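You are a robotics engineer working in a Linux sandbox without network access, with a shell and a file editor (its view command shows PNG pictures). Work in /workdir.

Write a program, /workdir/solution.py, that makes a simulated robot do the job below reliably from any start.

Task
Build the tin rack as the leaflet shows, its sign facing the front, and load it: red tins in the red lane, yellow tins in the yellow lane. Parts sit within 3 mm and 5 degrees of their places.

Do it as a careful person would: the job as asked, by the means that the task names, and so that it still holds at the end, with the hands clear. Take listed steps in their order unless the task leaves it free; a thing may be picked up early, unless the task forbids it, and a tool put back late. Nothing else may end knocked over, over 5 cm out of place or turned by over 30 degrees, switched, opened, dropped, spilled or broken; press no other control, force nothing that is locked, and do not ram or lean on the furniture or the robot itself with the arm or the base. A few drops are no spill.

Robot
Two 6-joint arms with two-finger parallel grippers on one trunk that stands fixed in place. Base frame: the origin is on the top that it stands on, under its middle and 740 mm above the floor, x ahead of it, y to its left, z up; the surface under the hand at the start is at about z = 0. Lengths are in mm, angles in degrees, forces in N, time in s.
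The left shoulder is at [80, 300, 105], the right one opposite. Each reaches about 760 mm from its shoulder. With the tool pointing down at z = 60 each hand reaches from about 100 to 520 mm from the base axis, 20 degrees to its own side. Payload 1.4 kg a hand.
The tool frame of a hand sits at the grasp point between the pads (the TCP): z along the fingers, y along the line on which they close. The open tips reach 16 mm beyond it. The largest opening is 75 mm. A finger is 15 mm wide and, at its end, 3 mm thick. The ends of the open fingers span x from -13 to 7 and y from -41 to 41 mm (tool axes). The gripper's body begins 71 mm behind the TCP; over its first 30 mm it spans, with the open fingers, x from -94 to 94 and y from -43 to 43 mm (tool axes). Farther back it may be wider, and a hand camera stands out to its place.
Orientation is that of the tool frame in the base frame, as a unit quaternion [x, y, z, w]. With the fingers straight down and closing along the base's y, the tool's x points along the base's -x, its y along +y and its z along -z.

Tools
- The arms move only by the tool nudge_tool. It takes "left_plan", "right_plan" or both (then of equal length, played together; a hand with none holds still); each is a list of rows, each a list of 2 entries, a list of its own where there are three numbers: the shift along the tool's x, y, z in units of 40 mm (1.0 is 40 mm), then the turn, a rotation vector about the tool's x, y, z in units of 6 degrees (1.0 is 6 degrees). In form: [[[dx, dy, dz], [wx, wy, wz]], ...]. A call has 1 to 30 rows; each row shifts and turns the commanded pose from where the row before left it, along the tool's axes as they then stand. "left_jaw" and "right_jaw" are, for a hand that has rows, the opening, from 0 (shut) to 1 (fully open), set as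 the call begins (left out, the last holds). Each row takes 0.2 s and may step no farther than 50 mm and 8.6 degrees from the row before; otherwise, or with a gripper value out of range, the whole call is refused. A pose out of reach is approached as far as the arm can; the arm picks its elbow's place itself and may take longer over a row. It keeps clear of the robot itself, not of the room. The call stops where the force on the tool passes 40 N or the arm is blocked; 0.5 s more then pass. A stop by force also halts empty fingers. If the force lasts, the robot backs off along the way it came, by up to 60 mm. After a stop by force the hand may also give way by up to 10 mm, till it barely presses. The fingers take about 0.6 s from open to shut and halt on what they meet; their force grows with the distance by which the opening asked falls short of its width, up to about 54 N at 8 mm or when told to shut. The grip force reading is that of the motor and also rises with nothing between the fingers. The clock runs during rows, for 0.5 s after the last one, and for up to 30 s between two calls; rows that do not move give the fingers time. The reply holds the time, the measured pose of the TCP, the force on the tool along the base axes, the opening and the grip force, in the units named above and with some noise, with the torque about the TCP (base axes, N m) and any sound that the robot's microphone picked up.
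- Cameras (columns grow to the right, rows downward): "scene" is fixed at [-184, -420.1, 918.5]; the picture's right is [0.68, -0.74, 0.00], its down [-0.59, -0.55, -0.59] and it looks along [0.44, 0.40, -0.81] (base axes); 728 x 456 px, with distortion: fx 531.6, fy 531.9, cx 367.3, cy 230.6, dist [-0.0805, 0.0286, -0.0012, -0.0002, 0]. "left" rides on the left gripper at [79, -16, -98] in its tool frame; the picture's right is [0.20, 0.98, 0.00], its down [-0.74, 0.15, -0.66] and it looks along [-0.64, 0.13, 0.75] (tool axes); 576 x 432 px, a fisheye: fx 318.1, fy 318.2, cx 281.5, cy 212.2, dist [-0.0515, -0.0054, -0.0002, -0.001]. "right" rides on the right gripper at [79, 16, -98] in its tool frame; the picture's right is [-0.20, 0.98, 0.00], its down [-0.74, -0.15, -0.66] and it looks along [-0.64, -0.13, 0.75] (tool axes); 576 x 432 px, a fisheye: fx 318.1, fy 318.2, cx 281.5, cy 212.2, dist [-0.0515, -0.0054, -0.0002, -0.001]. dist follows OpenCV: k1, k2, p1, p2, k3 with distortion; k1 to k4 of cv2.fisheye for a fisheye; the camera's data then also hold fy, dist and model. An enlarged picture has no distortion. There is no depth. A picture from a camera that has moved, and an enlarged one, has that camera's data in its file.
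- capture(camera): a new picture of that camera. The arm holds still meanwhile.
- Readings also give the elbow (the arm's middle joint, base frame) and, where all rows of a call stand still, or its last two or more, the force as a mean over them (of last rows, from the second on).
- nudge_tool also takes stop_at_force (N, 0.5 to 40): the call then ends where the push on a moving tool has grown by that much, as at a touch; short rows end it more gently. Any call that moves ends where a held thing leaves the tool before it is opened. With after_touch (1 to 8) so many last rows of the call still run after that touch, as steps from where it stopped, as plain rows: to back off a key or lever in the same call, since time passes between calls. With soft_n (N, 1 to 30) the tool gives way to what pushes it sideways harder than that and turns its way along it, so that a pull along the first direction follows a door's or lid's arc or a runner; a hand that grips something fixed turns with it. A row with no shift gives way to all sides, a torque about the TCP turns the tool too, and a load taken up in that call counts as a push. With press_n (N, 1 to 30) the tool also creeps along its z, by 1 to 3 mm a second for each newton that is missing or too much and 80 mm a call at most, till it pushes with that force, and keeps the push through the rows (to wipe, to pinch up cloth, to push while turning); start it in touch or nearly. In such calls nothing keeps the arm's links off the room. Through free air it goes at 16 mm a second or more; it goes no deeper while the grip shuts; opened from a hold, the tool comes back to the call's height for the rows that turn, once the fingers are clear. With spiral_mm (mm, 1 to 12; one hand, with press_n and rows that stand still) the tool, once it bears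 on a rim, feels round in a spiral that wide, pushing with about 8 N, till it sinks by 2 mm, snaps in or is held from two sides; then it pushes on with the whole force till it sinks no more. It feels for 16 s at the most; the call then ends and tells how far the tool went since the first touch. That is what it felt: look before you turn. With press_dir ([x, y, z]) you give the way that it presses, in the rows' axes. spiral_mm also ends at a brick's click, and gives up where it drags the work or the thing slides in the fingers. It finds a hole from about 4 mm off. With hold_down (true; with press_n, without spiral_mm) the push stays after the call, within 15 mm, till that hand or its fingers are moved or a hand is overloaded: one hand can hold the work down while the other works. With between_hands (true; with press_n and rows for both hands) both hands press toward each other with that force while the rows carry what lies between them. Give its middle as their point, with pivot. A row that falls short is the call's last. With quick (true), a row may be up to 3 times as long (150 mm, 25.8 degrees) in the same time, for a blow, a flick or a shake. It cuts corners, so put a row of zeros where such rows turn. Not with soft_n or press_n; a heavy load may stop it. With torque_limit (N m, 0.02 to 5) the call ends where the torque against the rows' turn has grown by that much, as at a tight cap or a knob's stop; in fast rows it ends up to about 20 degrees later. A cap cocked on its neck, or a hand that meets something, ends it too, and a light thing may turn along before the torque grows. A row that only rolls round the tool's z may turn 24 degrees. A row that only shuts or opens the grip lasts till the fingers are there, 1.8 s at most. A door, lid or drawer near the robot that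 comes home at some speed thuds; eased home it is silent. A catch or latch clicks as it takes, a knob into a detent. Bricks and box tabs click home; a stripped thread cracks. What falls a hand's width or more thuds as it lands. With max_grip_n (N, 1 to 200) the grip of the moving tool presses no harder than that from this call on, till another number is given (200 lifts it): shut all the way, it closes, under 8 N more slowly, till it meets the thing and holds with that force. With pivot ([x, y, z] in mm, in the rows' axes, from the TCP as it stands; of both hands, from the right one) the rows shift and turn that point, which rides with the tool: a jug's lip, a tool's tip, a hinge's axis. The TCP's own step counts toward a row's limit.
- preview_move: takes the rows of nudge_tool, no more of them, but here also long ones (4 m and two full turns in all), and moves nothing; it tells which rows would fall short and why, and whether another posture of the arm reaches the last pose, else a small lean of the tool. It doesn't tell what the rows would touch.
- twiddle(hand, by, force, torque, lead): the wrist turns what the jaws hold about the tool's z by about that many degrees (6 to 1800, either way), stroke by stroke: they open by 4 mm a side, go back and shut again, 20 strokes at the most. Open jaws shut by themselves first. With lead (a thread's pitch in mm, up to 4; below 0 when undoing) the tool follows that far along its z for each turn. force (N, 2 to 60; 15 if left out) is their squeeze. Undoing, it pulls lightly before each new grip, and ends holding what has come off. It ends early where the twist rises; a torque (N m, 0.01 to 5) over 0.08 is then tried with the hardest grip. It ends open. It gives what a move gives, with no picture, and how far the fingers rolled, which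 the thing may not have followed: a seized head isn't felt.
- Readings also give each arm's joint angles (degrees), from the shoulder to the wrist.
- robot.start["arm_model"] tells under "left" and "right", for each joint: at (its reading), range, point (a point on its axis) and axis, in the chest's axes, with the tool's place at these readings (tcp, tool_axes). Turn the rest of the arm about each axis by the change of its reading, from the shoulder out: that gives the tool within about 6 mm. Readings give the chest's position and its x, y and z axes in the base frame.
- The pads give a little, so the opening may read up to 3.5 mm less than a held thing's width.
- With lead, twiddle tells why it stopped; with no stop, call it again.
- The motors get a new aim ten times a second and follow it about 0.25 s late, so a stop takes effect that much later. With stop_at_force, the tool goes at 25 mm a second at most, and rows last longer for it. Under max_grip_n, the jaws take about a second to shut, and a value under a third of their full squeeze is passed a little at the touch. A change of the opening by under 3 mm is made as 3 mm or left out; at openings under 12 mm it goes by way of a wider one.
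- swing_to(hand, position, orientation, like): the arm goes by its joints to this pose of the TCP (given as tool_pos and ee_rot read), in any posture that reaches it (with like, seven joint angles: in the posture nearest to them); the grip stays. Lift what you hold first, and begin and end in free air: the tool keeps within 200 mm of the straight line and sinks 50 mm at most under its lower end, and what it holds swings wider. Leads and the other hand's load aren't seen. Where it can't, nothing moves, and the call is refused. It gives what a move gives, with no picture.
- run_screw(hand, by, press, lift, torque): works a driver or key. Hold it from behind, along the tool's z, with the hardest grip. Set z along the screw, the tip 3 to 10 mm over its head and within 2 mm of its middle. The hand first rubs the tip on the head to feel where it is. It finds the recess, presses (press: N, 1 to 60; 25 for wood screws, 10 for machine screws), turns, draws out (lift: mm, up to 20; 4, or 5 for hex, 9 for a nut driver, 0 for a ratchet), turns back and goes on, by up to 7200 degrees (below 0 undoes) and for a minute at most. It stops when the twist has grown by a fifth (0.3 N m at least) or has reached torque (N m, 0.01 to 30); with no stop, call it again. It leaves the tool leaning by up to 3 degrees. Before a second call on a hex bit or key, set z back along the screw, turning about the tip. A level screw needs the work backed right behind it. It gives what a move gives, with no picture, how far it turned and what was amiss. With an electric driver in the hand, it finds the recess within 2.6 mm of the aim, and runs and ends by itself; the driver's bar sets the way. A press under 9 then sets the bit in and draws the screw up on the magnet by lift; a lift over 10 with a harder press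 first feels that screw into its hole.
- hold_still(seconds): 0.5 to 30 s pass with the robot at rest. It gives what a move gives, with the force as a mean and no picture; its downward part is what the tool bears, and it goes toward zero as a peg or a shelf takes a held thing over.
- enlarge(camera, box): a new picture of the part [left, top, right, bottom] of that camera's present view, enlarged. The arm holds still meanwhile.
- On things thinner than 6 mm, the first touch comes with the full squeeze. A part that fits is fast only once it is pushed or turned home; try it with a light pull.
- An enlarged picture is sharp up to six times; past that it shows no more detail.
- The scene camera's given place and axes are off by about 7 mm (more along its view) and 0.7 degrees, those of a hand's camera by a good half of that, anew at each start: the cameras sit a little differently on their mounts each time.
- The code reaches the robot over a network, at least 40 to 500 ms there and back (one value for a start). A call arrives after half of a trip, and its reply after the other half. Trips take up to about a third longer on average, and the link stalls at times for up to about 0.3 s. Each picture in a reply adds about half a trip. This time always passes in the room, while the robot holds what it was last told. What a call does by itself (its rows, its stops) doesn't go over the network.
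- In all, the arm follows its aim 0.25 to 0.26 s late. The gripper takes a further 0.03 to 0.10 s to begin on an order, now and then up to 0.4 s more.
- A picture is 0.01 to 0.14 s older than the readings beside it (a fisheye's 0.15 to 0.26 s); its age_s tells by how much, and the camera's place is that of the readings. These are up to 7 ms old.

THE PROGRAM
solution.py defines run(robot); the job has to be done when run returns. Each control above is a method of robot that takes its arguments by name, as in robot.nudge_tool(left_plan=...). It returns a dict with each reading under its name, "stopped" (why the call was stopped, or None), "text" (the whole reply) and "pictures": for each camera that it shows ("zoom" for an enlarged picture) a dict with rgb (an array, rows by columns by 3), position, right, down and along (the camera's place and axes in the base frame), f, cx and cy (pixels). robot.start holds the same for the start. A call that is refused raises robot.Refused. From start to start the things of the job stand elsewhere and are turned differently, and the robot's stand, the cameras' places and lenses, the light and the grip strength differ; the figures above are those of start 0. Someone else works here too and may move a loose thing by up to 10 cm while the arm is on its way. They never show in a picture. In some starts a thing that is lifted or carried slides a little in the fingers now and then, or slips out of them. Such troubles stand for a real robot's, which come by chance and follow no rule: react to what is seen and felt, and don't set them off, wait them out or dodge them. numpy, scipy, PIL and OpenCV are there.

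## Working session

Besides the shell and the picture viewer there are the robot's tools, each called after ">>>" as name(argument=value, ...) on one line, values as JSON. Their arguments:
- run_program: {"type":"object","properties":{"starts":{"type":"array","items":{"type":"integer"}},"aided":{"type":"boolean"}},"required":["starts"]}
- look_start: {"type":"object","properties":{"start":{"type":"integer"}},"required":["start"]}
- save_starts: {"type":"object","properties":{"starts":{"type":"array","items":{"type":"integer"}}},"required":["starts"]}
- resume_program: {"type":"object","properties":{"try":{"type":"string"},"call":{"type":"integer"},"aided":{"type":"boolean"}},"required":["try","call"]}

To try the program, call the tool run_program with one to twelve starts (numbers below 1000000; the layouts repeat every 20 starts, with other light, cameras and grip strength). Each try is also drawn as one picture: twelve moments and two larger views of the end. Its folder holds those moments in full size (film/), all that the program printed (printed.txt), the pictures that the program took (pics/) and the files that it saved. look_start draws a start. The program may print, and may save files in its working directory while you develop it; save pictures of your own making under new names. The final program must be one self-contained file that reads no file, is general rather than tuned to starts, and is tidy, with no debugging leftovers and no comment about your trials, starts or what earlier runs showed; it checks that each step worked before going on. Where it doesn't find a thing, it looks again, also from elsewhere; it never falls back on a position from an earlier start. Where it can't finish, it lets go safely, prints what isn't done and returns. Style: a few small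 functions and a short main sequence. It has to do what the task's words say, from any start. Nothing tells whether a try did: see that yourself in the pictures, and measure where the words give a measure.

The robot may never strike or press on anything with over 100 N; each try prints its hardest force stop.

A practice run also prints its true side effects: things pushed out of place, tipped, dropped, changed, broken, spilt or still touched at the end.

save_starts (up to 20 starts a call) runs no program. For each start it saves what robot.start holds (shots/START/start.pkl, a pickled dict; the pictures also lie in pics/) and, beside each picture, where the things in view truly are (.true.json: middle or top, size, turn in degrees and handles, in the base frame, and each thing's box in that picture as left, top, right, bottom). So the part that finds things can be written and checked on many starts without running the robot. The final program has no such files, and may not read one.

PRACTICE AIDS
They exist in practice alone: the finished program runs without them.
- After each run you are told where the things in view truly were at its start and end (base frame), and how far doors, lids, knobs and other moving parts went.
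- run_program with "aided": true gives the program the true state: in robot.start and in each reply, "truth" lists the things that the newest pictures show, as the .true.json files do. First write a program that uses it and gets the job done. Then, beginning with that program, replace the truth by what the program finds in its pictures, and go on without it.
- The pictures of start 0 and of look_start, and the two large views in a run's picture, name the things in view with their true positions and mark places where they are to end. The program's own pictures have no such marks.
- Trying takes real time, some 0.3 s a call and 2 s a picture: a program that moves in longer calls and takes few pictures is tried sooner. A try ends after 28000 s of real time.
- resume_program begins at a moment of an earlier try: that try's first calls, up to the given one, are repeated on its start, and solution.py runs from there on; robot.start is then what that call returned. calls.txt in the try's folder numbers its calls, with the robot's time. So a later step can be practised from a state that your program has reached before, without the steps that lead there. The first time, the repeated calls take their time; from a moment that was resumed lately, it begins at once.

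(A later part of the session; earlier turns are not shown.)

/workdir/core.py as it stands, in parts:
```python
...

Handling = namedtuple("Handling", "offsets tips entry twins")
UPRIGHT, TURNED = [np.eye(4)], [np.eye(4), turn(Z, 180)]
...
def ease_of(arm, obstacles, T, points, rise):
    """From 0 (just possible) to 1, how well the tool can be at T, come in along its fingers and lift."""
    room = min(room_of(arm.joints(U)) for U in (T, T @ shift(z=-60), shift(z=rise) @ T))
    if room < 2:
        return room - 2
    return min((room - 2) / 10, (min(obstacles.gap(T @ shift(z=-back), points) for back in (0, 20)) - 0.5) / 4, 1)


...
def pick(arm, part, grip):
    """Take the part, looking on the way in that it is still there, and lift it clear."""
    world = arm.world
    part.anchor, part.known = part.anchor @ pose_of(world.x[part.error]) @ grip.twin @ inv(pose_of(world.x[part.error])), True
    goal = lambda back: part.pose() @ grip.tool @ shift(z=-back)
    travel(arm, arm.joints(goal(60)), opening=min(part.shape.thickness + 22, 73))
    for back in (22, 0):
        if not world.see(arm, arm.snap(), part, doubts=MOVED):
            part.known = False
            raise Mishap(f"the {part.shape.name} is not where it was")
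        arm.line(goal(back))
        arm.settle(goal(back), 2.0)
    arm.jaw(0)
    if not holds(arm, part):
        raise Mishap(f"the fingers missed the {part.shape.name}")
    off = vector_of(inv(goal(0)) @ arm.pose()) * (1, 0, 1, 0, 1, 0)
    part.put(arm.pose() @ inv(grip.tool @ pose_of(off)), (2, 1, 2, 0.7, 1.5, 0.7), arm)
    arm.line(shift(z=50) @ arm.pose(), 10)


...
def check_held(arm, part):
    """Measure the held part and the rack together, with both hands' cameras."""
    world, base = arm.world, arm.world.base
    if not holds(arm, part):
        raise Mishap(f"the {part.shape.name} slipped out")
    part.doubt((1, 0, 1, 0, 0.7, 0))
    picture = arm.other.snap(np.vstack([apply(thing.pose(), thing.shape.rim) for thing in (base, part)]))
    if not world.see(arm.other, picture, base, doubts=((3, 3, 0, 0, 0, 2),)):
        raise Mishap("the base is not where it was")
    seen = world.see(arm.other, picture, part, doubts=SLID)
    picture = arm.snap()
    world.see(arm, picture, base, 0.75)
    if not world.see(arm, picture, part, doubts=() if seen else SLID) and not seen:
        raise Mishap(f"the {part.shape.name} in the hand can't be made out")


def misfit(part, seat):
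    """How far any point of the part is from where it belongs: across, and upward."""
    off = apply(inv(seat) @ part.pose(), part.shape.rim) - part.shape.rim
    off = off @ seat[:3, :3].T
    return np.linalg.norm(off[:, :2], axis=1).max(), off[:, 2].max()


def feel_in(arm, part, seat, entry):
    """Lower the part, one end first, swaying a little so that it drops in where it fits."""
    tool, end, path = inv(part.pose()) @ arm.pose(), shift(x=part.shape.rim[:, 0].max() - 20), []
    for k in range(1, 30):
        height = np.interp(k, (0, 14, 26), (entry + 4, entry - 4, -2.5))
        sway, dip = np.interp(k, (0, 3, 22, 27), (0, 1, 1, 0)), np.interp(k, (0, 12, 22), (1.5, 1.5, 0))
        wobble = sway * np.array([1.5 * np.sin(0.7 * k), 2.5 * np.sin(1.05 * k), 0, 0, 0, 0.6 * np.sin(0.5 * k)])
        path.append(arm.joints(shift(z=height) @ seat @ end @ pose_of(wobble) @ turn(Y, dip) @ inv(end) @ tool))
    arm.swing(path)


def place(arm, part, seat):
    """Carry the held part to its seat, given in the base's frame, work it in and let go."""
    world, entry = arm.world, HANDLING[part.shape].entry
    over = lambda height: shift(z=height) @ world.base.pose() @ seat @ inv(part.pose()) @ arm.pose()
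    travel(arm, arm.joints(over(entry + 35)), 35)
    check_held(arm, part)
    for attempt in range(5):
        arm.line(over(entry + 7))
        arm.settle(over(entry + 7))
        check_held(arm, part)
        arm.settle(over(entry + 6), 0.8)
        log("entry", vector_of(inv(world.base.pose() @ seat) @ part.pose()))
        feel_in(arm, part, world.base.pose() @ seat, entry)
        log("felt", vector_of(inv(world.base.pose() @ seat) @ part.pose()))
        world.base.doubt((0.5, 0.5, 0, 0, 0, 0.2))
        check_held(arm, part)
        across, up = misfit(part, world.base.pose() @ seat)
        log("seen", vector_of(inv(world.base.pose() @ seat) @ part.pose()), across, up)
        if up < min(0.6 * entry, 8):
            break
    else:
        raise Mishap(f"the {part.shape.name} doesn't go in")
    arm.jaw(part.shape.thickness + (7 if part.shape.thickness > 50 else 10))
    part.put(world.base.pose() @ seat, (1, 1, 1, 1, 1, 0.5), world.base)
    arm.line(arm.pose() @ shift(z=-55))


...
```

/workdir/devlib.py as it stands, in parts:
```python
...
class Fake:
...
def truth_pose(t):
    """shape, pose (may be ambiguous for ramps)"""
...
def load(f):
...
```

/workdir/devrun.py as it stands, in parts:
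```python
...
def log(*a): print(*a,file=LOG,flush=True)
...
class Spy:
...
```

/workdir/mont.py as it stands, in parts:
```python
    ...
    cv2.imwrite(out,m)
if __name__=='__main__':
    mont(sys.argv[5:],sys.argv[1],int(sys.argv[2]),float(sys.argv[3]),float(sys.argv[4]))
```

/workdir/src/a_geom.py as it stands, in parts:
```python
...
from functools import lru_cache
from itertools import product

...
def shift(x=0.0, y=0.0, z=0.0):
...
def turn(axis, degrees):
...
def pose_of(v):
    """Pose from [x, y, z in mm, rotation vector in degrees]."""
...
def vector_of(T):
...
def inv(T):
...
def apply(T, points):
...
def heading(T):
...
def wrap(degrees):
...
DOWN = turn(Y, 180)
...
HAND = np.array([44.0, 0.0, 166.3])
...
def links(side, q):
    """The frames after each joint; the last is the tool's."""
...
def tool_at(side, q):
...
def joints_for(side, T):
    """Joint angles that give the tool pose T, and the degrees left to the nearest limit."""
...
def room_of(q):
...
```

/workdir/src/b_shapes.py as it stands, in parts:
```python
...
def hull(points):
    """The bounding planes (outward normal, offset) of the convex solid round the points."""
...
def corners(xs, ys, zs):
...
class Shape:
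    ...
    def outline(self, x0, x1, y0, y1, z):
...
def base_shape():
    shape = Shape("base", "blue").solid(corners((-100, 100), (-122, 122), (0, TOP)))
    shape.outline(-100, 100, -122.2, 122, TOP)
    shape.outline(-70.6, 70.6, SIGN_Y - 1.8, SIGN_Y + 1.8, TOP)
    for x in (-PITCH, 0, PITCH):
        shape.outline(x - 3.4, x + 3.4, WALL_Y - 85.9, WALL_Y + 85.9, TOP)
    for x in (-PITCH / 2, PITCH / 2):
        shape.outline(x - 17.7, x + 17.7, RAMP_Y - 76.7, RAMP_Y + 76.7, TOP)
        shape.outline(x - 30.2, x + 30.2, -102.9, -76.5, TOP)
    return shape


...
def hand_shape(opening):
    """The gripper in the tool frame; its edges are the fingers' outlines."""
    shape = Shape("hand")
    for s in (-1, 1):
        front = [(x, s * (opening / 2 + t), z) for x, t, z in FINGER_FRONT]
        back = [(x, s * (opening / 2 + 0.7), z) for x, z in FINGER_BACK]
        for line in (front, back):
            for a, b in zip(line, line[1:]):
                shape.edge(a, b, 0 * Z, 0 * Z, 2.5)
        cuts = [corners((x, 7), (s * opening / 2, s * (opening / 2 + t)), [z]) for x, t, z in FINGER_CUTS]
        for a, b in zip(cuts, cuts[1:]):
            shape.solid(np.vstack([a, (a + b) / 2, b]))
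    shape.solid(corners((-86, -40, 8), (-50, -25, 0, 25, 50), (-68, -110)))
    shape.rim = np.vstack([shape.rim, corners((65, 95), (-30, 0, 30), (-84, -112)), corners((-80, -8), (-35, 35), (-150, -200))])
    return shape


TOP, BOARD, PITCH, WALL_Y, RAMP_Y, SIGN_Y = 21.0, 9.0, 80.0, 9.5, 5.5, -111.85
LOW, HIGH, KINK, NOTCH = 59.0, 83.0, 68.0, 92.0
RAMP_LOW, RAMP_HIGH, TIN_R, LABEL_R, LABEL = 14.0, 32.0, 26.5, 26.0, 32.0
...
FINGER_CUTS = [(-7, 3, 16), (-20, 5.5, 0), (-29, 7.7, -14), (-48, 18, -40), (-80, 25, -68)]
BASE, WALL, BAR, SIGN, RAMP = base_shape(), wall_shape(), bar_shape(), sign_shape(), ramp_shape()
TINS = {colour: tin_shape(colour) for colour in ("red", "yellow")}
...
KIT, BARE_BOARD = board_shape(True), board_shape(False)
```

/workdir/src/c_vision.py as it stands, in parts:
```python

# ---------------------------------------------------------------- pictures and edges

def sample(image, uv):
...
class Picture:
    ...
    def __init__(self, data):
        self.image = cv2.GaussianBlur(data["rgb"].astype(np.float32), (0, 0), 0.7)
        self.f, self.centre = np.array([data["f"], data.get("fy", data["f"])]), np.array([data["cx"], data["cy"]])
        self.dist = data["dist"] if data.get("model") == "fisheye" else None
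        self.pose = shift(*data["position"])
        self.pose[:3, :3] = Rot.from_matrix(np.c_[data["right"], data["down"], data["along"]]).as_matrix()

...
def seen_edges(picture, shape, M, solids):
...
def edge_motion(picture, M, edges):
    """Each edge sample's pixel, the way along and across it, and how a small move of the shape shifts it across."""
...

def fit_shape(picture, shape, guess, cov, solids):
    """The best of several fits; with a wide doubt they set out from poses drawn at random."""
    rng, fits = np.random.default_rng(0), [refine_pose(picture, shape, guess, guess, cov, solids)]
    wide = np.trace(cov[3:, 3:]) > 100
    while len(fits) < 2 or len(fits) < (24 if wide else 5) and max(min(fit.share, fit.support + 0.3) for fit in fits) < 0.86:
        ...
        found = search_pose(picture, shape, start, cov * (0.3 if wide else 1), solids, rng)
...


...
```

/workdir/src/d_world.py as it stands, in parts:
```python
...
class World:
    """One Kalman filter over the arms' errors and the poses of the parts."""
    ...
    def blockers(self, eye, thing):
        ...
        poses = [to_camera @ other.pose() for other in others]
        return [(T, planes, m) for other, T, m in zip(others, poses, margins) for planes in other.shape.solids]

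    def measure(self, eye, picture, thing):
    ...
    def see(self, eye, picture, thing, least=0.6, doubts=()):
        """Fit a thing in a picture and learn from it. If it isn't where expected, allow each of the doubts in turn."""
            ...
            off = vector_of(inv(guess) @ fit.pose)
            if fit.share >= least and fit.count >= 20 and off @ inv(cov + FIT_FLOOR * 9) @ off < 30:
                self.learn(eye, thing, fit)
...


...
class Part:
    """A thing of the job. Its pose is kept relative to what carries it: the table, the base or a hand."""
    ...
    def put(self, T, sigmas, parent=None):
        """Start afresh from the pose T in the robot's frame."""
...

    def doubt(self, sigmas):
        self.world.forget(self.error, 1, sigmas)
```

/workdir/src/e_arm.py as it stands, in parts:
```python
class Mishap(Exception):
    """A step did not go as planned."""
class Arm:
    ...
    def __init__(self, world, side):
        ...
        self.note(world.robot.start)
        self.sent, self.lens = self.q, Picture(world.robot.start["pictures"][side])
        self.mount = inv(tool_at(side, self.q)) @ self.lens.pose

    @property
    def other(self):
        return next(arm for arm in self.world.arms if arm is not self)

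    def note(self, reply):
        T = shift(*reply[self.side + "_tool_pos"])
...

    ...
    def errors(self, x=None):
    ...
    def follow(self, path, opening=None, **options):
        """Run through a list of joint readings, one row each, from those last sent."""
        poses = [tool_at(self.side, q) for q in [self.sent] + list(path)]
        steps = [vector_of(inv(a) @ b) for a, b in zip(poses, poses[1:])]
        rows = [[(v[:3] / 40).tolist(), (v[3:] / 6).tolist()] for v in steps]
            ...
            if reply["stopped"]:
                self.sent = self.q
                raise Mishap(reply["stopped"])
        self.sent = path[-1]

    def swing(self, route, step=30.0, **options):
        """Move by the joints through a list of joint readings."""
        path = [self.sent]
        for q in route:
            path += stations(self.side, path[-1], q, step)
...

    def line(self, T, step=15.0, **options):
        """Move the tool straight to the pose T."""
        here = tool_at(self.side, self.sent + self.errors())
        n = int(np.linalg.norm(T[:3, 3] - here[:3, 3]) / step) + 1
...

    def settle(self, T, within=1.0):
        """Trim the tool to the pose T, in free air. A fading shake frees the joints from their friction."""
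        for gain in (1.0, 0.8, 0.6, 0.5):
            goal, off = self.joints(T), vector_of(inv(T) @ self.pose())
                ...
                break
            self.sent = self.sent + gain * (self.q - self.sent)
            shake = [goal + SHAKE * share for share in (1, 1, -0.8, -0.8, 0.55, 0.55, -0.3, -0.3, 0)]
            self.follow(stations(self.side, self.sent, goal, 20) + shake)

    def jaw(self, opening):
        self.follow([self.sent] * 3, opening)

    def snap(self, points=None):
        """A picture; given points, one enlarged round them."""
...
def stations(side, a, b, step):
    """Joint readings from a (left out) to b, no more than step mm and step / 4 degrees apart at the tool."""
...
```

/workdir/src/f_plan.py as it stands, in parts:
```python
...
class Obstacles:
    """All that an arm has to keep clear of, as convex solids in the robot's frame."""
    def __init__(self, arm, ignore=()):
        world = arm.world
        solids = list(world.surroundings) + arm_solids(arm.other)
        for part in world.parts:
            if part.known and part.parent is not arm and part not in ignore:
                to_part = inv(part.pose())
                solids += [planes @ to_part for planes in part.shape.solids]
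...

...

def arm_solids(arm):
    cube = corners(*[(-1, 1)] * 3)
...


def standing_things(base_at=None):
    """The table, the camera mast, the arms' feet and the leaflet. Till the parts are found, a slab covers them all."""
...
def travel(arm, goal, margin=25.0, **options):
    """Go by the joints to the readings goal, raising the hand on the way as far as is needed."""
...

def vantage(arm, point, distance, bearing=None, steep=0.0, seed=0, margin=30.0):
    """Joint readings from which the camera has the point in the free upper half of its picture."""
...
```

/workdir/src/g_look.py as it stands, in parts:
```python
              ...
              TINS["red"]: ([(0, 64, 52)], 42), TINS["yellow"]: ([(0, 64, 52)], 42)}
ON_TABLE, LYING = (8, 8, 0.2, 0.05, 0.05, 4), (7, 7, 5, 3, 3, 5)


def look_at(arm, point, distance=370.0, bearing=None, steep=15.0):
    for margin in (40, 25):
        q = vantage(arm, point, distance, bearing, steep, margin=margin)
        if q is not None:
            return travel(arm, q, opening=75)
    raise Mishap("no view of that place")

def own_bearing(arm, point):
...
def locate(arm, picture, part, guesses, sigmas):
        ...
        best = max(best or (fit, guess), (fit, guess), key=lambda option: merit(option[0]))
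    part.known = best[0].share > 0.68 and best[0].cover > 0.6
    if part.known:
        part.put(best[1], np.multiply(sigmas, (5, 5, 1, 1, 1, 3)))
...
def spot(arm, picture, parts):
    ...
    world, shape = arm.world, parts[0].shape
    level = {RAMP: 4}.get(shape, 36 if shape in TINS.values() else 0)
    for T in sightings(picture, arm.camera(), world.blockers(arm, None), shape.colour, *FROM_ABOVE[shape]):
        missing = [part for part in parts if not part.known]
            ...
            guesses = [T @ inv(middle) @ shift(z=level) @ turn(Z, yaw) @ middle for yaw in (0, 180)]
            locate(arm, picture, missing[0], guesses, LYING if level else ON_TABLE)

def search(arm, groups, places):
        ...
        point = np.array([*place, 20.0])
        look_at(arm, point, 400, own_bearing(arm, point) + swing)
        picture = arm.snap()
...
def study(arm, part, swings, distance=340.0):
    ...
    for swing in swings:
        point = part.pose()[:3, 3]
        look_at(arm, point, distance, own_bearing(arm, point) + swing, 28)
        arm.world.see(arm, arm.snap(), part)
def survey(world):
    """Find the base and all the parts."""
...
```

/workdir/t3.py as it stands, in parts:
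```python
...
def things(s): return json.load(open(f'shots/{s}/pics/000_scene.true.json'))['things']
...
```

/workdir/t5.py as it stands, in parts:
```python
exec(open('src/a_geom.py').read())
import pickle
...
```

```bash
cd /workdir
python3 - <<'E'
import json,glob
for s in (0,7,11,15,14,13):
    t=json.load(open(glob.glob(f'/workdir/shots/{s}/**/*scene*.true.json',recursive=True)[0]))
    if isinstance(t,dict): t=t.get('things',t)
    print(s,[(x['name'][:9],[int(v) for v in x['centre'][:2]],int(x['yaw'])) for x in t if 'board' in x['name'] or 'tin' in x['name'] or 'leaf' in x['name']])
print({x['name'] for x in t}); print(t[0])
E
grep -n "^#" runs/015_start0/log.txt | sed -n '28,48p' | cut -c1-150
```

```text
0 [('tin rack ', [318, 66], -94), ('tomato pa', [255, -119], -101), ('tomato pa', [341, -137], -101), ('tomato pa', [428, -155], -101), ('chilli pa', [235, -217], -101), ('chilli pa', [321, -235], -101), ('chilli pa', [407, -253], -101), ('tin board', [318, -248], -102)]
7 [('tin rack ', [339, 28], 104), ('tomato pa', [257, -157], -89), ('tomato pa', [345, -157], -90), ('tomato pa', [433, -157], -90), ('chilli pa', [257, -257], -89), ('chilli pa', [345, -257], -89), ('chilli pa', [433, -257], -90), ('tin board', [345, -270], -90)]
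11 [('tin rack ', [366, 44], 91), ('tomato pa', [254, -194], -92), ('tomato pa', [342, -198], -92), ('tomato pa', [430, -201], -92), ('chilli pa', [250, -294], -92), ('chilli pa', [338, -298], -92), ('chilli pa', [426, -301], -92), ('tin board', [337, -311], -92)]
15 [('tin rack ', [295, 28], 5), ('tomato pa', [257, -157], -105), ('tomato pa', [345, -157], -106), ('tomato pa', [433, -157], -106), ('chilli pa', [257, -257], -105), ('chilli pa', [345, -257], -105), ('chilli pa', [433, -257], -106), ('plywood p', [345, 310], -90)]
14 [('tin rack ', [359, -20], -87), ('tomato pa', [230, -244], -76), ('tomato pa', [317, -233], -76), ('tomato pa', [404, -221], -76), ('chilli pa', [243, -344], -76), ('chilli pa', [330, -332], -76), ('chilli pa', [417, -320], -76), ('plywood p', [318, 266], -97)]
13 [('tin rack ', [269, 31], -87), ('tomato pa', [213, -153], -92), ('tomato pa', [301, -154], -92), ('tomato pa', [389, -156], -92), ('chilli pa', [211, -253], -92), ('chilli pa', [299, -254], -91), ('chilli pa', [387, -256], -92), ('tin board', [299, -267], -91)]
{'tin board', 'rack sign', 'lane ramp', 'lane wall', 'tin rack base', 'cross bar', 'chilli paste tin', 'tomato paste tin'}
{'name': 'tin rack base', 'centre': [269.0, 31.0, 11.0], 'size': [200.0, 244.0, 21.0], 'yaw': -87.0, 'tilt': 0, 'foot_top_z': [0.0, 21.0], 'box': [296, 180, 418, 289]}
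85:#42 93s r 10  p [328.  116.7  68. ] f [1. 2. 2.] g 33.1  
86:#43 94s r 10  p [327.6 117.2  67.6] f [1. 1. 2.] g 33.1  
87:#44 95s r 10  p [328.8 118.4  66.6] f [1. 2. 1.] g 33.1  
88:#45 96s r 10  p [330.  118.7  65.4] f [0. 2. 1.] g 33.1  
95:#48 99s r 10  p [329.9 118.3  64.5] f [ 2.  3. -0.] g 33.1  
96:#49 101s r 10  p [326.6 116.2  64.6] f [-1. -1. -2.] g 33.1  
97:#50 102s r 10  p [327.1 116.8  67. ] f [-0. -2. -1.] g 33.1  
98:#51 103s r 10  p [327.  117.5  67.8] f [ 0.  0. -1.] g 33.1  
100:#52 110s r 30  p [327.4 120.5  64.7] f [0. 1. 0.] g 33.1  
109:#55 113s r 2  p [328.2 116.5  65.8] f [-0. -1. -2.] g 33.1  
110:#56 114s r 10  p [333.8 120.5  77. ] f [ 1.  2. -0.] g 33.1  
111:#57 116s r 10  p [334.3 119.9  75.7] f [-1. -2. -0.] g 33.1  
112:#58 117s r 10  p [334.6 119.4  75.2] f [-0. -1. -0.] g 33.1  
113:#59 118s r 10  p [334.6 119.4  75.1] f [-1. -0. -1.] g 33.1  
120:#62 121s r 10  p [335.1 117.6  66.3] f [ 0. -1. -1.] g 33.1  
121:#63 122s r 10  p [335.3 117.6  66.6] f [ 1.  2. -0.] g 33.1  
122:#64 123s r 10  p [334.8 118.3  65.5] f [0. 1. 0.] g 33.1  
123:#65 125s r 10  p [333.9 118.9  65.4] f [-0.  1.  0.] g 33.1  
125:#66 132s r 30  p [334.6 118.1  61.6] f [0. 1. 1.] g 33.1  
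134:#69 134s r 2  p [334.1 116.2  64.7] f [ 1.  2. -2.] g 33.1  
135:#70 136s r 10  p [332.2 113.9  68.4] f [-0. -2. -2.] g 33.1  
```

```bash
cd /workdir; cp -r src src_v1
python3 - <<'E'
import re
def sub(f,a,b,n=1):
    s=open(f).read(); assert a in s,(f,a); open(f,'w').write(s.replace(a,b,n))
# shapes
f='src/b_shapes.py'
sub(f,'''    shape.outline(-100, 100, -122.2, 122, TOP)
''','''    shape.thickness, shape.rim = PITCH - 35.4, corners((-100, -50, 0, 50, 100), (-122, -61, 0, 61, 122), (0, TOP))
    shape.outline(-100, 100, -122.2, 122, TOP)
''')
sub(f,'''corners((-100, 100), (-122, 122), (0, TOP)))
''','''corners((-100, 100), (-122, 122), (0, TOP)))
''')
sub(f,'''    shape.rim = np.vstack([shape.rim, corners((65, 95), (-30, 0, 30), (-84, -112)), corners((-80, -8), (-35, 35), (-150, -200))])
''','''    shape.rim = np.vstack([shape.rim, CAMERA_BOX, corners((-80, -8), (-35, 35), (-150, -200))])
''')
sub(f,'''BASE, WALL, BAR''','''CAMERA_BOX = corners((65, 95), (-30, 0, 30), (-84, -112))
BASE, WALL, BAR''')
# world
f='src/d_world.py'
sub(f,'''        return [(T, planes, m) for other, T, m in zip(others, poses, margins) for planes in other.shape.solids]
''','''        solids = [(T, planes, m) for other, T, m in zip(others, poses, margins) for planes in other.shape.solids]
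        return solids + [(to_camera, planes, 0.0) for planes in limbs(eye.other.side, eye.other.q + eye.other.errors())]
''')
sub(f,'''            if fit.share >= least and fit.count >= 20 and off @''','''            if sound(fit, least) and off @''')
f='src/c_vision.py'
sub(f,'''def fit_shape(''','''def sound(fit, least):
    return fit.count >= 20 and fit.share >= least and (fit.support >= 0.3 or fit.share >= 0.95)


def fit_shape(''')
# arm
f='src/e_arm.py'
sub(f,'''        self.sent, self.lens = self.q, Picture''','''        self.sent, self.trim, self.lens = self.q, np.zeros(6), Picture''')
sub(f,'''        """Run through a list of joint readings, one row each, from those last sent."""
        poses = [tool_at(self.side, q) for q in [self.sent] + list(path)]
''','''        """Run through a list of joint readings, one row each. The trim makes up for the arm's sag."""
        path = [q + self.trim for q in path]
        poses = [tool_at(self.side, q) for q in [self.sent] + path]
''')
sub(f,'''                self.sent = self.q
                raise''','''                self.sent, self.trim = self.q, np.zeros(6)
                raise''')
sub(f,'''    def swing(self, route''','''    @property
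    def aim(self):
        return self.sent - self.trim

    def swing(self, route''')
sub(f,'''        path = [self.sent]
''','''        path = [self.aim]
''')
sub(f,'''self.sent + self.errors())''','''self.aim + self.errors())''')
sub(f,'''        for gain in (1.0, 0.8, 0.6, 0.5):''','''        for gain in (0.5, 0.8, 0.6, 0.5):''')
sub(f,'''            self.sent = self.sent + gain * (self.q - self.sent)
''','''            self.trim = np.clip(self.trim + gain * (self.aim - self.q), -2, 2)
''')
sub(f,'''stations(self.side, self.sent, goal, 20)''','''stations(self.side, self.aim, goal, 20)''')
sub(f,'''[self.sent] * 3''','''[self.aim] * 3''')
# plan
f='src/f_plan.py'
sub(f,'''        solids = list(world.surroundings) + arm_solids(arm.other)
''','''        solids = list(world.surroundings)
        if arm.other not in ignore:
            solids += limbs(arm.other.side, arm.other.q + arm.other.errors()) + [hull(apply(arm.other.pose(), arm.other.shape.rim))]
''')
s=open(f).read()
a=s.index('def arm_solids'); b=s.index('def standing_things')
s=s[:a]+'''def limbs(side, q):
    """Convex solids round an arm's links and its camera."""
    cube, frames = corners(*[(-38, 38)] * 3), links(side, q)
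    joints = [T[:3, 3] for T in frames[1:5]] + [apply(frames[-1], (-HAND[0], 0, -140))]
    return [hull(np.vstack([a + cube, b + cube])) for a, b in zip(joints, joints[1:])] + [hull(apply(frames[-1], CAMERA_BOX))]


'''+s[b:]
a=s.index('def vantage')
s=s[:a]+'''def vantages(arm, point, distance, bearing, steep, spread=20.0, margin=30.0):
    """Costs and joint readings, best first, from which the camera has the point in the free upper half of its picture."""
    rng, obstacles, options = np.random.default_rng(0), Obstacles(arm), []
    for _ in range(2000):
        slant, reach = rng.uniform(5, 65), distance * rng.uniform(0.6, 1.2)
        sight = shift(*point) @ turn(Z, bearing + rng.uniform(-spread, spread)) @ turn(Y, 180 - slant) @ turn(Z, rng.uniform(0, 180))
        T = sight @ shift(z=-reach) @ turn(X, -VIEW_ABOVE_AXIS) @ inv(arm.mount)
        q = arm.joints(T)
        if room_of(q) > 4:
            cost = abs(slant - steep) / 30 + 3 * abs(reach / distance - 1) + np.linalg.norm(q - arm.q) / 200 + abs(q[4]) / 100
            options.append((cost, T, q))
    options.sort(key=lambda option: option[0])
    return ((cost, q) for cost, T, q in options if obstacles.gap(T) > margin)


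VIEW_ABOVE_AXIS = 19.0
'''
open(f,'w').write(s)
f='src/g_look.py'
sub(f,'''        q = vantage(arm, point, distance, bearing, steep, margin=margin)
        if q is not None:
            return travel(arm, q, opening=75)
''','''        for _, q in vantages(arm, point, distance, bearing, steep, margin=margin):
            return travel(arm, q, opening=75)
''')
sub(f,'''def look_at(arm, point, distance=370.0, bearing=None, steep=15.0):
    for margin''','''def look_at(arm, point, distance, swing=0.0, steep=15.0):
    bearing = own_bearing(arm, point) + swing
    for margin''')
sub(f,'''look_at(arm, point, 400, own_bearing(arm, point) + swing)''','''look_at(arm, point, 400, swing)''')
sub(f,'''        point = part.pose()[:3, 3]
        look_at(arm, point, distance, own_bearing(arm, point) + swing, 28)''','''        look_at(arm, part.pose()[:3, 3], distance, swing, 28)''')
sub(f,'''    part.known = best[0].share > 0.68 and best[0].cover > 0.6
''','''    part.known = sound(best[0], 0.68) and best[0].cover > 0.75
''')
sub(f,'''ON_TABLE, LYING = (8, 8, 0.2, 0.05, 0.05, 4), (7, 7, 5, 3, 3, 5)
''','''LEVELS = {RAMP: 4, TINS["red"]: 36, TINS["yellow"]: 36}
DOUBTS = {RAMP: (7, 7, 5, 3, 3, 5), TINS["red"]: (7, 7, 1, 0.01, 0.5, 5), TINS["yellow"]: (7, 7, 1, 0.01, 0.5, 5)}
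ON_TABLE = (8, 8, 0.2, 0.05, 0.05, 4)
''')
sub(f,'''    level = {RAMP: 4}.get(shape, 36 if shape in TINS.values() else 0)
''','''    level = LEVELS.get(shape, 0)
''')
sub(f,'''LYING if level else ON_TABLE)''','''DOUBTS.get(shape, ON_TABLE))''')
sub('src/a_geom.py','from itertools import product','from itertools import islice, product')
E
cat > src/h_grip.py <<'E'


# ---------------------------------------------------------------- taking and placing

Handling = namedtuple("Handling", "offsets tips entry twins")
UPRIGHT, TURNED = [np.eye(4)], [np.eye(4), turn(Z, 180)]
ROLLED = [turn(Z, yaw) @ turn(X, roll) for yaw in (0, 180) for roll in range(-30, 31, 10)]
HANDLING = {WALL: Handling((5, -10, 20), 25, 8, UPRIGHT), RAMP: Handling((10, 25, -5), 6, 5, UPRIGHT),
            BAR: Handling((-36, -26, -16, 16, 26, 36), 15, 28, TURNED),
            SIGN: Handling((-36, -26, -16, 16, 26, 36), 15, 8, UPRIGHT),
            **{tin: Handling((0, -6, 6, -12, 12), -17, 50, ROLLED) for tin in TINS.values()}}
SLID, NUDGED = ((5, 0, 10, 0, 4, 0), (10, 0, 15, 0, 20, 0)), ((6, 6, 3, 3, 3, 5),)
Seat = namedtuple("Seat", "pose cost snug")


def ease_of(obstacles, T, points, rise):
    """From 0 (just possible) to 1, how well the tool can be at T, come in along its fingers and lift."""
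    room = min(room_of(obstacles.arm.joints(U)) for U in (T, T @ shift(z=-50), shift(z=rise) @ T))
    if room < 4:
        return (room - 4) / 10
    return min((room - 4) / 10, (min(obstacles.gap(T @ shift(z=-back), points) for back in (0, 20)) - 0.5) / 4, 1)


def best_seat(obstacles, part, tool, seats):
    """How easy the easiest of the seats is with the tool at this pose on the part, and that seat."""
    points, rise = hand_shape(part.shape.thickness + 5).rim, HANDLING[part.shape].entry + 25
    base = part.world.base.pose()
    return max(((ease_of(obstacles, base @ seat.pose @ tool, points, rise) - seat.cost, seat) for seat in seats), key=first)


def first(option):
    return option[0]


def choose_grip(arm, part, seats):
    """The tool's pose on the part that suits both where it is and one of its seats, and that seat."""
    how, options = HANDLING[part.shape], []
    here, there = Obstacles(arm, [arm.other]), Obstacles(arm, [arm.other, part])
    points = hand_shape(part.shape.thickness + 18).rim
    for x, tilt, side in product(how.offsets, range(-50, 51, 5), (0, 180)):
        height = how.tips + 16 * np.cos(np.radians(tilt)) + (how.tips > 0) * 7 * abs(np.sin(np.radians(tilt)))
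        tool = shift(x, 0, height) @ turn(Z, side) @ DOWN @ turn(Y, tilt)
        ease, twin = max(((ease_of(here, part.pose() @ twin @ tool, points, 50) - abs(twin[1, 2]) / 2, twin) for twin in how.twins), key=first)
        if ease > -0.3:
            other, seat = best_seat(there, part, tool, seats)
            cost = abs(tilt) / 100 + abs(x - how.offsets[0] * (how.offsets[0] >= 0)) / 100
            options.append((min(ease, other) + 0.2 * (ease + other) - cost, min(ease, other), twin, tool, seat))
    _, ease, twin, tool, seat = max(options, key=first, default=(0, -1, None, None, None))
    if ease < -0.3:
        raise Mishap(f"there is no way to grip the {part.shape.name}")
    log("grip", part.shape.name, round(ease, 2), tool[:3, 3], tool[:3, 2], twin[1, :3], vector_of(seat.pose))
    part.rename(twin)
    return tool, seat


def holds(arm, part):
    return abs(arm.opening + 1 - part.shape.thickness) < 2.6 and arm.opening > 0.8


def pick(arm, part, tool, lift=50):
    """Take the part, looking on the way in that it is still there, and lift it clear."""
    world = arm.world
    goal = lambda back: part.pose() @ tool @ shift(z=-back)
    travel(arm, arm.joints(goal(60)), opening=min(part.shape.thickness + 22, 73))
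    part.doubt((1.5, 1.5, 0.5, 0, 0, 0.5))
    for back in (22, 0):
        if not world.see(arm, arm.snap(), part, doubts=NUDGED):
            part.known = False
            raise Mishap(f"the {part.shape.name} is not where it was")
        arm.line(goal(back))
        arm.settle(goal(back), 2.0)
    arm.jaw(0)
    if not holds(arm, part):
        raise Mishap(f"the fingers missed the {part.shape.name}")
    off = vector_of(inv(goal(0)) @ arm.pose()) * (1, 0, 1, 0, 1, 0)
    part.put(arm.pose() @ inv(tool @ pose_of(off)), (2, 0.6, 2, 0.7, 1.5, 0.7), arm)
    arm.line(shift(z=lift) @ arm.pose(), 10)


def blur_of(lens, camera, shape, T, solids):
    """How unsure, in mm, a picture from that camera pose would leave a shape at T."""
    M = inv(camera) @ T
    edges = seen_edges(lens, shape, M, [(inv(camera) @ U, planes, margin) for U, planes, margin in solids])
    J = edge_motion(lens, M, edges)[3] * np.linalg.norm(M[:3, 3]) / 300 if len(edges) else np.zeros((0, 6))
    return np.sqrt(np.diag(inv(J.T @ J + 0.1 * np.eye(6))) @ (1, 1, 1, 1, 1, 1))


def watch(eye, part, seat, tool):
    """Bring the free hand's camera to where it will best see the rack and a part that is held over its seat."""
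    world, arm, base = eye.world, eye.other, eye.world.base.pose()
    T = shift(z=HANDLING[part.shape].entry / 2) @ base @ seat
    hand = hand_shape(part.shape.thickness)
    solids = [(other.pose(), planes, 0.0) for other in world.parts if other.known and other is not part for planes in other.shape.solids]
    solids += [(T @ tool, planes, 1.5) for planes in hand.solids]
    solids += [(np.eye(4), planes, 0.0) for planes in limbs(arm.side, joints_for(arm.side, T @ tool)[0])]
    in_the_way = hull(np.vstack([apply(shift(z=z) @ T @ tool, hand.rim) for z in (0, 70)]))

    def cost(q):
        pose = tool_at(eye.side, q + eye.errors())
        camera = pose @ eye.mount
        gap = (apply(pose, eye.shape.rim) @ in_the_way[:, :3].T + in_the_way[:, 3]).max(1).min()
        blur = blur_of(eye.lens, camera, part.shape, T, solids) + blur_of(eye.lens, camera, BASE, base, [s for s in solids if s[1] is not BASE.solids[0]])
        return np.log(blur) + max(0, 70 - gap) / 20

    point = apply(base, (0, 0, 45))
    options = [(cost(q) + extra / 10, q) for extra, q in islice(vantages(eye, point, 390, own_bearing(eye, point), 45, 50, 40), 0, 200, 4)]
    best = min(options + [(cost(eye.q) - 0.05, None)], key=first)
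    log("watch", round(np.exp(best[0]), 2), best[1])
    if best[1] is not None:
        travel(eye, best[1], opening=75)


def overlook(eye, part):
    """A picture of the rack and a part from the watching hand. It tells where the base is."""
    world, base = eye.world, eye.world.base
    picture = eye.snap(np.vstack([apply(thing.pose(), thing.shape.rim) for thing in (base, part)]))
    if not world.see(eye, picture, base, doubts=((3, 3, 0, 0, 0, 2),)):
        base.known = False
        raise Mishap("the base is not where it was")
    return picture


def check_held(arm, part, both=True):
    """Measure the held part and the rack together, with the other hand's camera and the hand's own."""
    world = arm.world
    if not holds(arm, part):
        raise Mishap(f"the {part.shape.name} slipped out")
    part.doubt((1, 0, 1, 0, 0.7, 0))
    seen = world.see(arm.other, overlook(arm.other, part), part, doubts=SLID)
    if both or not seen:
        picture = arm.snap()
        world.see(arm, picture, world.base, 0.75)
        if not world.see(arm, picture, part, doubts=() if seen else SLID) and not seen:
            raise Mishap(f"the {part.shape.name} in the hand can't be made out")


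def misfit(part, seat):
    """How far any point of the part is from where it belongs: across, and upward."""
    off = apply(inv(part.world.base.pose() @ seat) @ part.pose(), part.shape.rim) - part.shape.rim
    off = off @ seat[:3, :3].T
    return np.linalg.norm(off[:, :2], axis=1).max(), off[:, 2].max()


def feel_in(arm, part, seat, entry):
    """Lower the part, one end first, swaying a little so that it drops in where it fits."""
    tool, end, path = inv(part.pose()) @ arm.pose(), shift(x=part.shape.rim[:, 0].max() - 20), []
    for k in range(1, 30):
        height = np.interp(k, (0, 14, 26), (entry + 4, entry - 4, -2.5))
        sway, dip = np.interp(k, (0, 3, 22, 27), (0, 1, 1, 0)), np.interp(k, (0, 12, 22), (1.5, 1.5, 0))
        wobble = sway * np.array([1.5 * np.sin(0.7 * k), 2.5 * np.sin(1.05 * k), 0, 0, 0, 0.6 * np.sin(0.5 * k)])
        path.append(arm.joints(shift(z=height) @ seat @ end @ pose_of(wobble) @ turn(Y, dip) @ inv(end) @ tool))
    arm.swing(path)


def let_go(arm, part):
    arm.jaw(part.shape.thickness + (7 if part.shape.thickness > 50 else 10))
    part.put(part.pose(), (1.5, 1.5, 1.5, 1, 1, 0.7), None if part.shape is BASE else arm.world.base)
    arm.line(arm.pose() @ shift(z=-55))


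def place(arm, part, seat):
    """Carry the held part to its seat, work it in and let go."""
    world, entry = arm.world, HANDLING[part.shape].entry
    over = lambda height: shift(z=height) @ world.base.pose() @ seat.pose @ inv(part.pose()) @ arm.pose()
    travel(arm, arm.joints(over(entry + 25)), 35)
    check_held(arm, part)
    for attempt in range(5):
        arm.line(over(entry + 7))
        arm.settle(over(entry + 7))
        check_held(arm, part)
        arm.settle(over(entry + 6), 0.8)
        log("entry", vector_of(inv(world.base.pose() @ seat.pose) @ part.pose()), "trim", arm.trim)
        if seat.snug:
            feel_in(arm, part, world.base.pose() @ seat.pose, entry)
        else:
            arm.line(over(0), 5)
        log("felt", vector_of(inv(world.base.pose() @ seat.pose) @ part.pose()))
        world.base.doubt((0.5, 0.5, 0, 0, 0, 0.2))
        check_held(arm, part, False)
        across, up = misfit(part, seat.pose)
        log("seen", vector_of(inv(world.base.pose() @ seat.pose) @ part.pose()), round(across, 1), round(up, 1))
        if up < min(0.6 * entry, 8) or not seat.snug:
            return let_go(arm, part)
    raise Mishap(f"the {part.shape.name} doesn't go in")
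E
cat > src/i_job.py <<'E'


# ---------------------------------------------------------------- the job

ALONG = turn(Z, 90)
SLOPE = (RAMP_HIGH - RAMP_LOW) / 152
Step = namedtuple("Step", "arm part home seats")


def snug_step(arm, part, home, rests=()):
    return Step(arm, part, home, [Seat(home, 0, True)] + [Seat(rest, 0.7, False) for rest in rests])


def tin_step(arm, tin, x, k):
    """Tin number k of a lane is let go a little uphill of where it will come to rest."""
    on_ramp = lambda y: shift(x, y, TOP - 5 + (RAMP_LOW + RAMP_HIGH) / 2 + SLOPE * (y - RAMP_Y) + TIN_R * np.hypot(1, SLOPE))
    y = WALL_Y - NOTCH + 3 + TIN_R + k * 2 * TIN_R / np.hypot(1, SLOPE)
    return Step(arm, tin, on_ramp(y), [Seat(on_ramp(y + spare) @ turn(X, roll), (spare + abs(roll)) / 150, False)
                                       for spare in (10, 14, 22, 32) for roll in range(-30, 31, 10) if y + spare < 68])


def leaflet(world, ramps, walls, bars, sign, reds, yellows):
    """The steps in the leaflet's order, with the parts' places in the base's frame."""
    left, right = world.arms
    rests = [shift(55, 0, TOP) @ turn(Z, yaw) for yaw in (50, 60)]
    steps = [snug_step(right, ramp, shift(x, RAMP_Y, TOP - 5) @ ALONG, rests) for ramp, x in zip(ramps, (-40, 40))]
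    steps += [snug_step(left, wall, shift(x, WALL_Y, TOP - 8) @ ALONG) for wall, x in zip(walls, (-PITCH, 0, PITCH))]
    steps += [snug_step(left, bar, shift(0, WALL_Y + y, TOP - 8 + top - 28)) for bar, y, top in zip(bars[::-1], (NOTCH, -NOTCH), (HIGH, LOW))]
    steps += [snug_step(left, sign, shift(0, SIGN_Y, TOP - 8))]
    return steps + [tin_step(right, tin, x, k) for tins, x in ((reds, -40), (yellows, 40)) for k, tin in enumerate(tins)]


def do(step):
    arm, part, world = step.arm, step.part, step.arm.world
    for attempt in range(3):
        tool, seat = choose_grip(arm, part, step.seats)
        watch(arm.other, part, seat.pose, tool)
        pick(arm, part, tool)
        place(arm, part, seat)
        if part.shape in TINS.values():
            part.put(world.base.pose() @ step.home, (1.5, 2, 1, 0.01, 1, 1), world.base)
        seen = world.see(arm.other, overlook(arm.other, part), part, doubts=NUDGED)
        across, up = misfit(part, step.home)
        log("final", seen, vector_of(inv(world.base.pose() @ step.home) @ part.pose()), round(across, 1), round(up, 1))
        if up < 2.5 and across < 4:
            return
    raise Mishap("gave up")


def run(robot):
    world = World(robot)
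    steps = leaflet(world, *survey(world))
    for step in steps:
        do(step)
E
python3 - <<'E'
f='/workdir/src/d_world.py'
s=open(f).read()
s=s.replace('''    def doubt(self''','''    def rename(self, twin):
        """Take up another frame in which the part looks the same."""
        turned = block_diag(twin[:3, :3].T, twin[:3, :3].T)
        world, self.anchor = self.world, self.anchor @ twin
        world.x[self.error] = turned @ world.x[self.error]
        world.P[self.error] = turned @ world.P[self.error]
        world.P[:, self.error] = world.P[:, self.error] @ turned.T

    def doubt(self''')
open(f,'w').write(s)
f='/workdir/devrun.py'
s=open(f).read()
s+='''
# ---- checkpoints
import copyreg, os, glob, io
def _shape_named(n,o): return hand_shape(o) if n=='hand' else globals()[n]if n in globals() else TINS[n]
class _P(pickle.Pickler):
    def persistent_id(s,o):
        if isinstance(o,Spy): return ('robot',0)
        if isinstance(o,Shape):
            for n,v in list(globals().items())+list(TINS.items()):
                if v is o: return (n,0)
            return ('hand',75)
def checkpoint(tag,world,state):
    with open(f'ck_{tag}_{world.robot.n}.pkl','wb') as f: _P(f).dump((world,state))
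    log('== checkpoint',tag,'call',world.robot.n)
def restore(path,robot):
    class U(pickle.Unpickler):
        def persistent_load(s,k): return robot if k[0]=='robot' else _shape_named(*k)
        def find_class(s,m,n): return globals()[n] if n in('World','Arm','Part','Picture','Step','Seat') else super().find_class(m,n)
    world,state=U(open(path,'rb')).load()
    for a in world.arms: a.shape=hand_shape(round(a.opening*2)/2)
    return world,state
import sys as _sys, types as _types
_mod=_types.ModuleType('devsol'); _sys.modules['devsol']=_mod
for _c in (World,Arm,Part,Picture): _c.__module__='devsol'; setattr(_mod,_c.__name__,_c)
def run(robot):
    robot=Spy(robot)
    cfg=eval(open('/workdir/cfg.txt').read())
    if cfg.get('resume'):
        path=glob.glob('/workdir/runs/%s*/ck_%s_*.pkl'%cfg['resume'])[0]
        world,(found,k0)=restore(path,robot); robot.n=int(path.split('_')[-1][:-4])
    else:
        world=World(robot); found=survey(world); k0=0
        for p in world.parts: log(p.shape.name,vector_of(p.pose()))
    steps=leaflet(world,*found)
    for k,step in enumerate(steps):
        if k0<=k<cfg.get('until',99) and k not in cfg.get('skip',()):
            checkpoint(k,world,(found,k)); do(step)
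    checkpoint(min(cfg.get('until',99),len(steps)),world,(found,cfg.get('until',99)))
'''
open(f,'w').write(s)
E
cat > plan_test.py <<'E'
from devlib import *
import json,glob
core.log=lambda *a: print('   ',*a)
class NoMove(Fake): pass
def truth_world(s):
    start=pickle.load(open(f'/workdir/shots/{s}/start.pkl','rb'))
    w=World(Fake(start)); things={}
    for f in glob.glob(f'/workdir/shots/{s}/**/*.true.json',recursive=True):
        t=json.load(open(f)); t=t.get('things',t) if isinstance(t,dict) else t
        for x in t: things[(x['name'],tuple(x['centre']))]=x
    groups={}
    for x in things.values():
        sh,T=truth_pose(x)
        if sh is None: continue
        if sh is BASE and abs(wrap(heading(T)+90))>30: T=shift(min(T[0,3],320),T[1,3])@turn(Z,-90)
        p=Part(w,sh); p.put(T,np.ones(6)); groups.setdefault(sh,[]).append(p)
    w.base=groups[BASE][0]; w.surroundings=standing_things(w.base.pose()[:3,3])
    for g in groups.values(): g.sort(key=lambda p:p.pose()[1,3])
    sign=groups[SIGN][0]; kit=Part(w,BARE_BOARD); kit.put(sign.pose()@shift(0,115,-9),np.ones(6))
    return w,groups
if __name__=='__main__':
  for s in map(int,sys.argv[1].split(',')):
    w,g=truth_world(s); print(s,vector_of(w.base.pose())[[0,1,5]])
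    out=[]
    steps=leaflet(w,g[RAMP],g[WALL],g[BAR],g[SIGN][0],g.get(TINS['red'],[]),g.get(TINS['yellow'],[]))
    for st in steps:
        for n in range(2):
            rec=[]; core.log=lambda *a: rec.append(a)
            t0=time.time()
            try: tool,seat=choose_grip(st.arm,st.part,st.seats)
            except Mishap: out.append(st.part.shape.name[:4]+':NONE'); seat=Seat(st.home,0,True); break
            a=rec[0]; out.append(f"{a[1][:4]}:{a[2]:.2f}/x{a[3][0]:.0f}/t{np.degrees(np.arcsin(a[4][0])):.0f}"+('' if seat.snug else f'/y{seat.pose[1,3]:.0f}r{np.degrees(np.arcsin(seat.pose[2,1])):.0f}' if 'tin' in a[1] else '/REST'))
            if seat.snug or 'tin' in a[1]: break
            st.part.put(w.base.pose()@seat.pose,np.ones(6),w.base)
        st.part.put(w.base.pose()@st.home,np.ones(6),w.base)
    print('  ',' '.join(out))
E
python3 build.py; time python3 plan_test.py 0,1,14
```

```text
0 [318.  66. -94.]
   ramp:0.20/x10/t5/REST ramp:0.24/x10/t10/REST ramp:0.20/x10/t5/REST ramp:0.24/x10/t10/REST wall:1.00/x5/t0 wall:1.00/x5/t5 wall:1.00/x5/t10 cros:0.85/x16/t30 cros:0.76/x16/t5 sign:0.62/x-16/t0 red :NONE red :0.83/x0/t-20/y14r10 red :-0.23/x12/t-20/y62r10 yell:0.72/x0/t-10/y-21r10 yell:0.84/x0/t-10/y14r10 yell:-0.23/x0/t-0/y66r20
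1 [353. 121. -81.]
   ramp:0.14/x10/t20/REST ramp:0.30/x10/t25/REST ramp:0.12/x10/t15 wall:1.00/x5/t0 wall:1.00/x5/t5 wall:1.00/x5/t10 cros:0.74/x16/t30 cros:0.81/x16/t5 sign:0.62/x-16/t0 red :0.69/x12/t-25/y-21r10 red :0.14/x12/t-35/y14r10 red :NONE yell:0.72/x0/t-15/y-21r10 yell:0.83/x0/t-20/y14r10 yell:NONE
14 [359. -20. -87.]
   ramp:0.30/x10/t-0/REST ramp:0.30/x10/t-0/REST ramp:NONE wall:1.00/x5/t10 wall:1.00/x5/t15 wall:1.00/x5/t30 cros:0.71/x16/t40 cros:0.81/x16/t15 sign:0.62/x-16/t0 red :0.72/x0/t-10/y-21r10 red :0.84/x0/t-15/y14r10 red :-0.16/x-6/t-15/y66r10 yell:0.68/x0/t-0/y-21r10 yell:0.84/x0/t-5/y14r10 yell:-0.13/x0/t-5/y62r10
real	0m26.572s
user	0m26.630s
sys	0m0.064s
```

```bash
cd /workdir; cat > /tmp/leaf.py <<'E'
import sys; sys.path.insert(0,'/workdir')
from devlib import *
from plan_test import truth_world
tiles=[]
for s in range(20):
    st=pickle.load(open(f'/workdir/shots/{s}/start.pkl','rb')); d=st['pictures']['scene']
    import json,glob
    t=json.load(open(glob.glob(f'/workdir/shots/{s}/**/*scene*.true.json',recursive=True)[0])); t=t.get('things',t) if isinstance(t,dict) else t
    b=[x for x in t if x['name']=='tin rack base'][0]['centre']
    xs=np.arange(700,200,-2.5); ys=np.arange(450,-450,-2.5)
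    P=corners(xs,ys,[0])-d['position']; C=P@np.c_[d['right'],d['down'],d['along']]
    uv,_=cv2.projectPoints(C,np.zeros(3),np.zeros(3),np.array([[d['f'],0,d['cx']],[0,d.get('fy',d['f']),d['cy']],[0,0,1.]]),np.array(d.get('dist',[0]*5),float))
    im=sample(d['rgb'][...,::-1].copy(),uv.reshape(len(xs),len(ys),2)); im=(255*(im/255.)**0.75).astype(np.uint8)
    px=lambda x,y:(int((450-y)/2.5),int((700-x)/2.5))
    x=max(b[0],310)+130
    cv2.line(im,px(x,b[1]+260),px(x,b[1]-260),(0,0,255),1)
    cv2.line(im,px(500,450),px(500,-450),(255,0,0),1)
    cv2.putText(im,str(s),(3,15),0,0.5,(0,255,255),2); tiles.append(im)
cv2.imwrite('/workdir/v/leaf.png',np.vstack([np.hstack(tiles[i:i+4]) for i in range(0,20,4)]))
E
python3 /tmp/leaf.py
```

```text
(no output)
```

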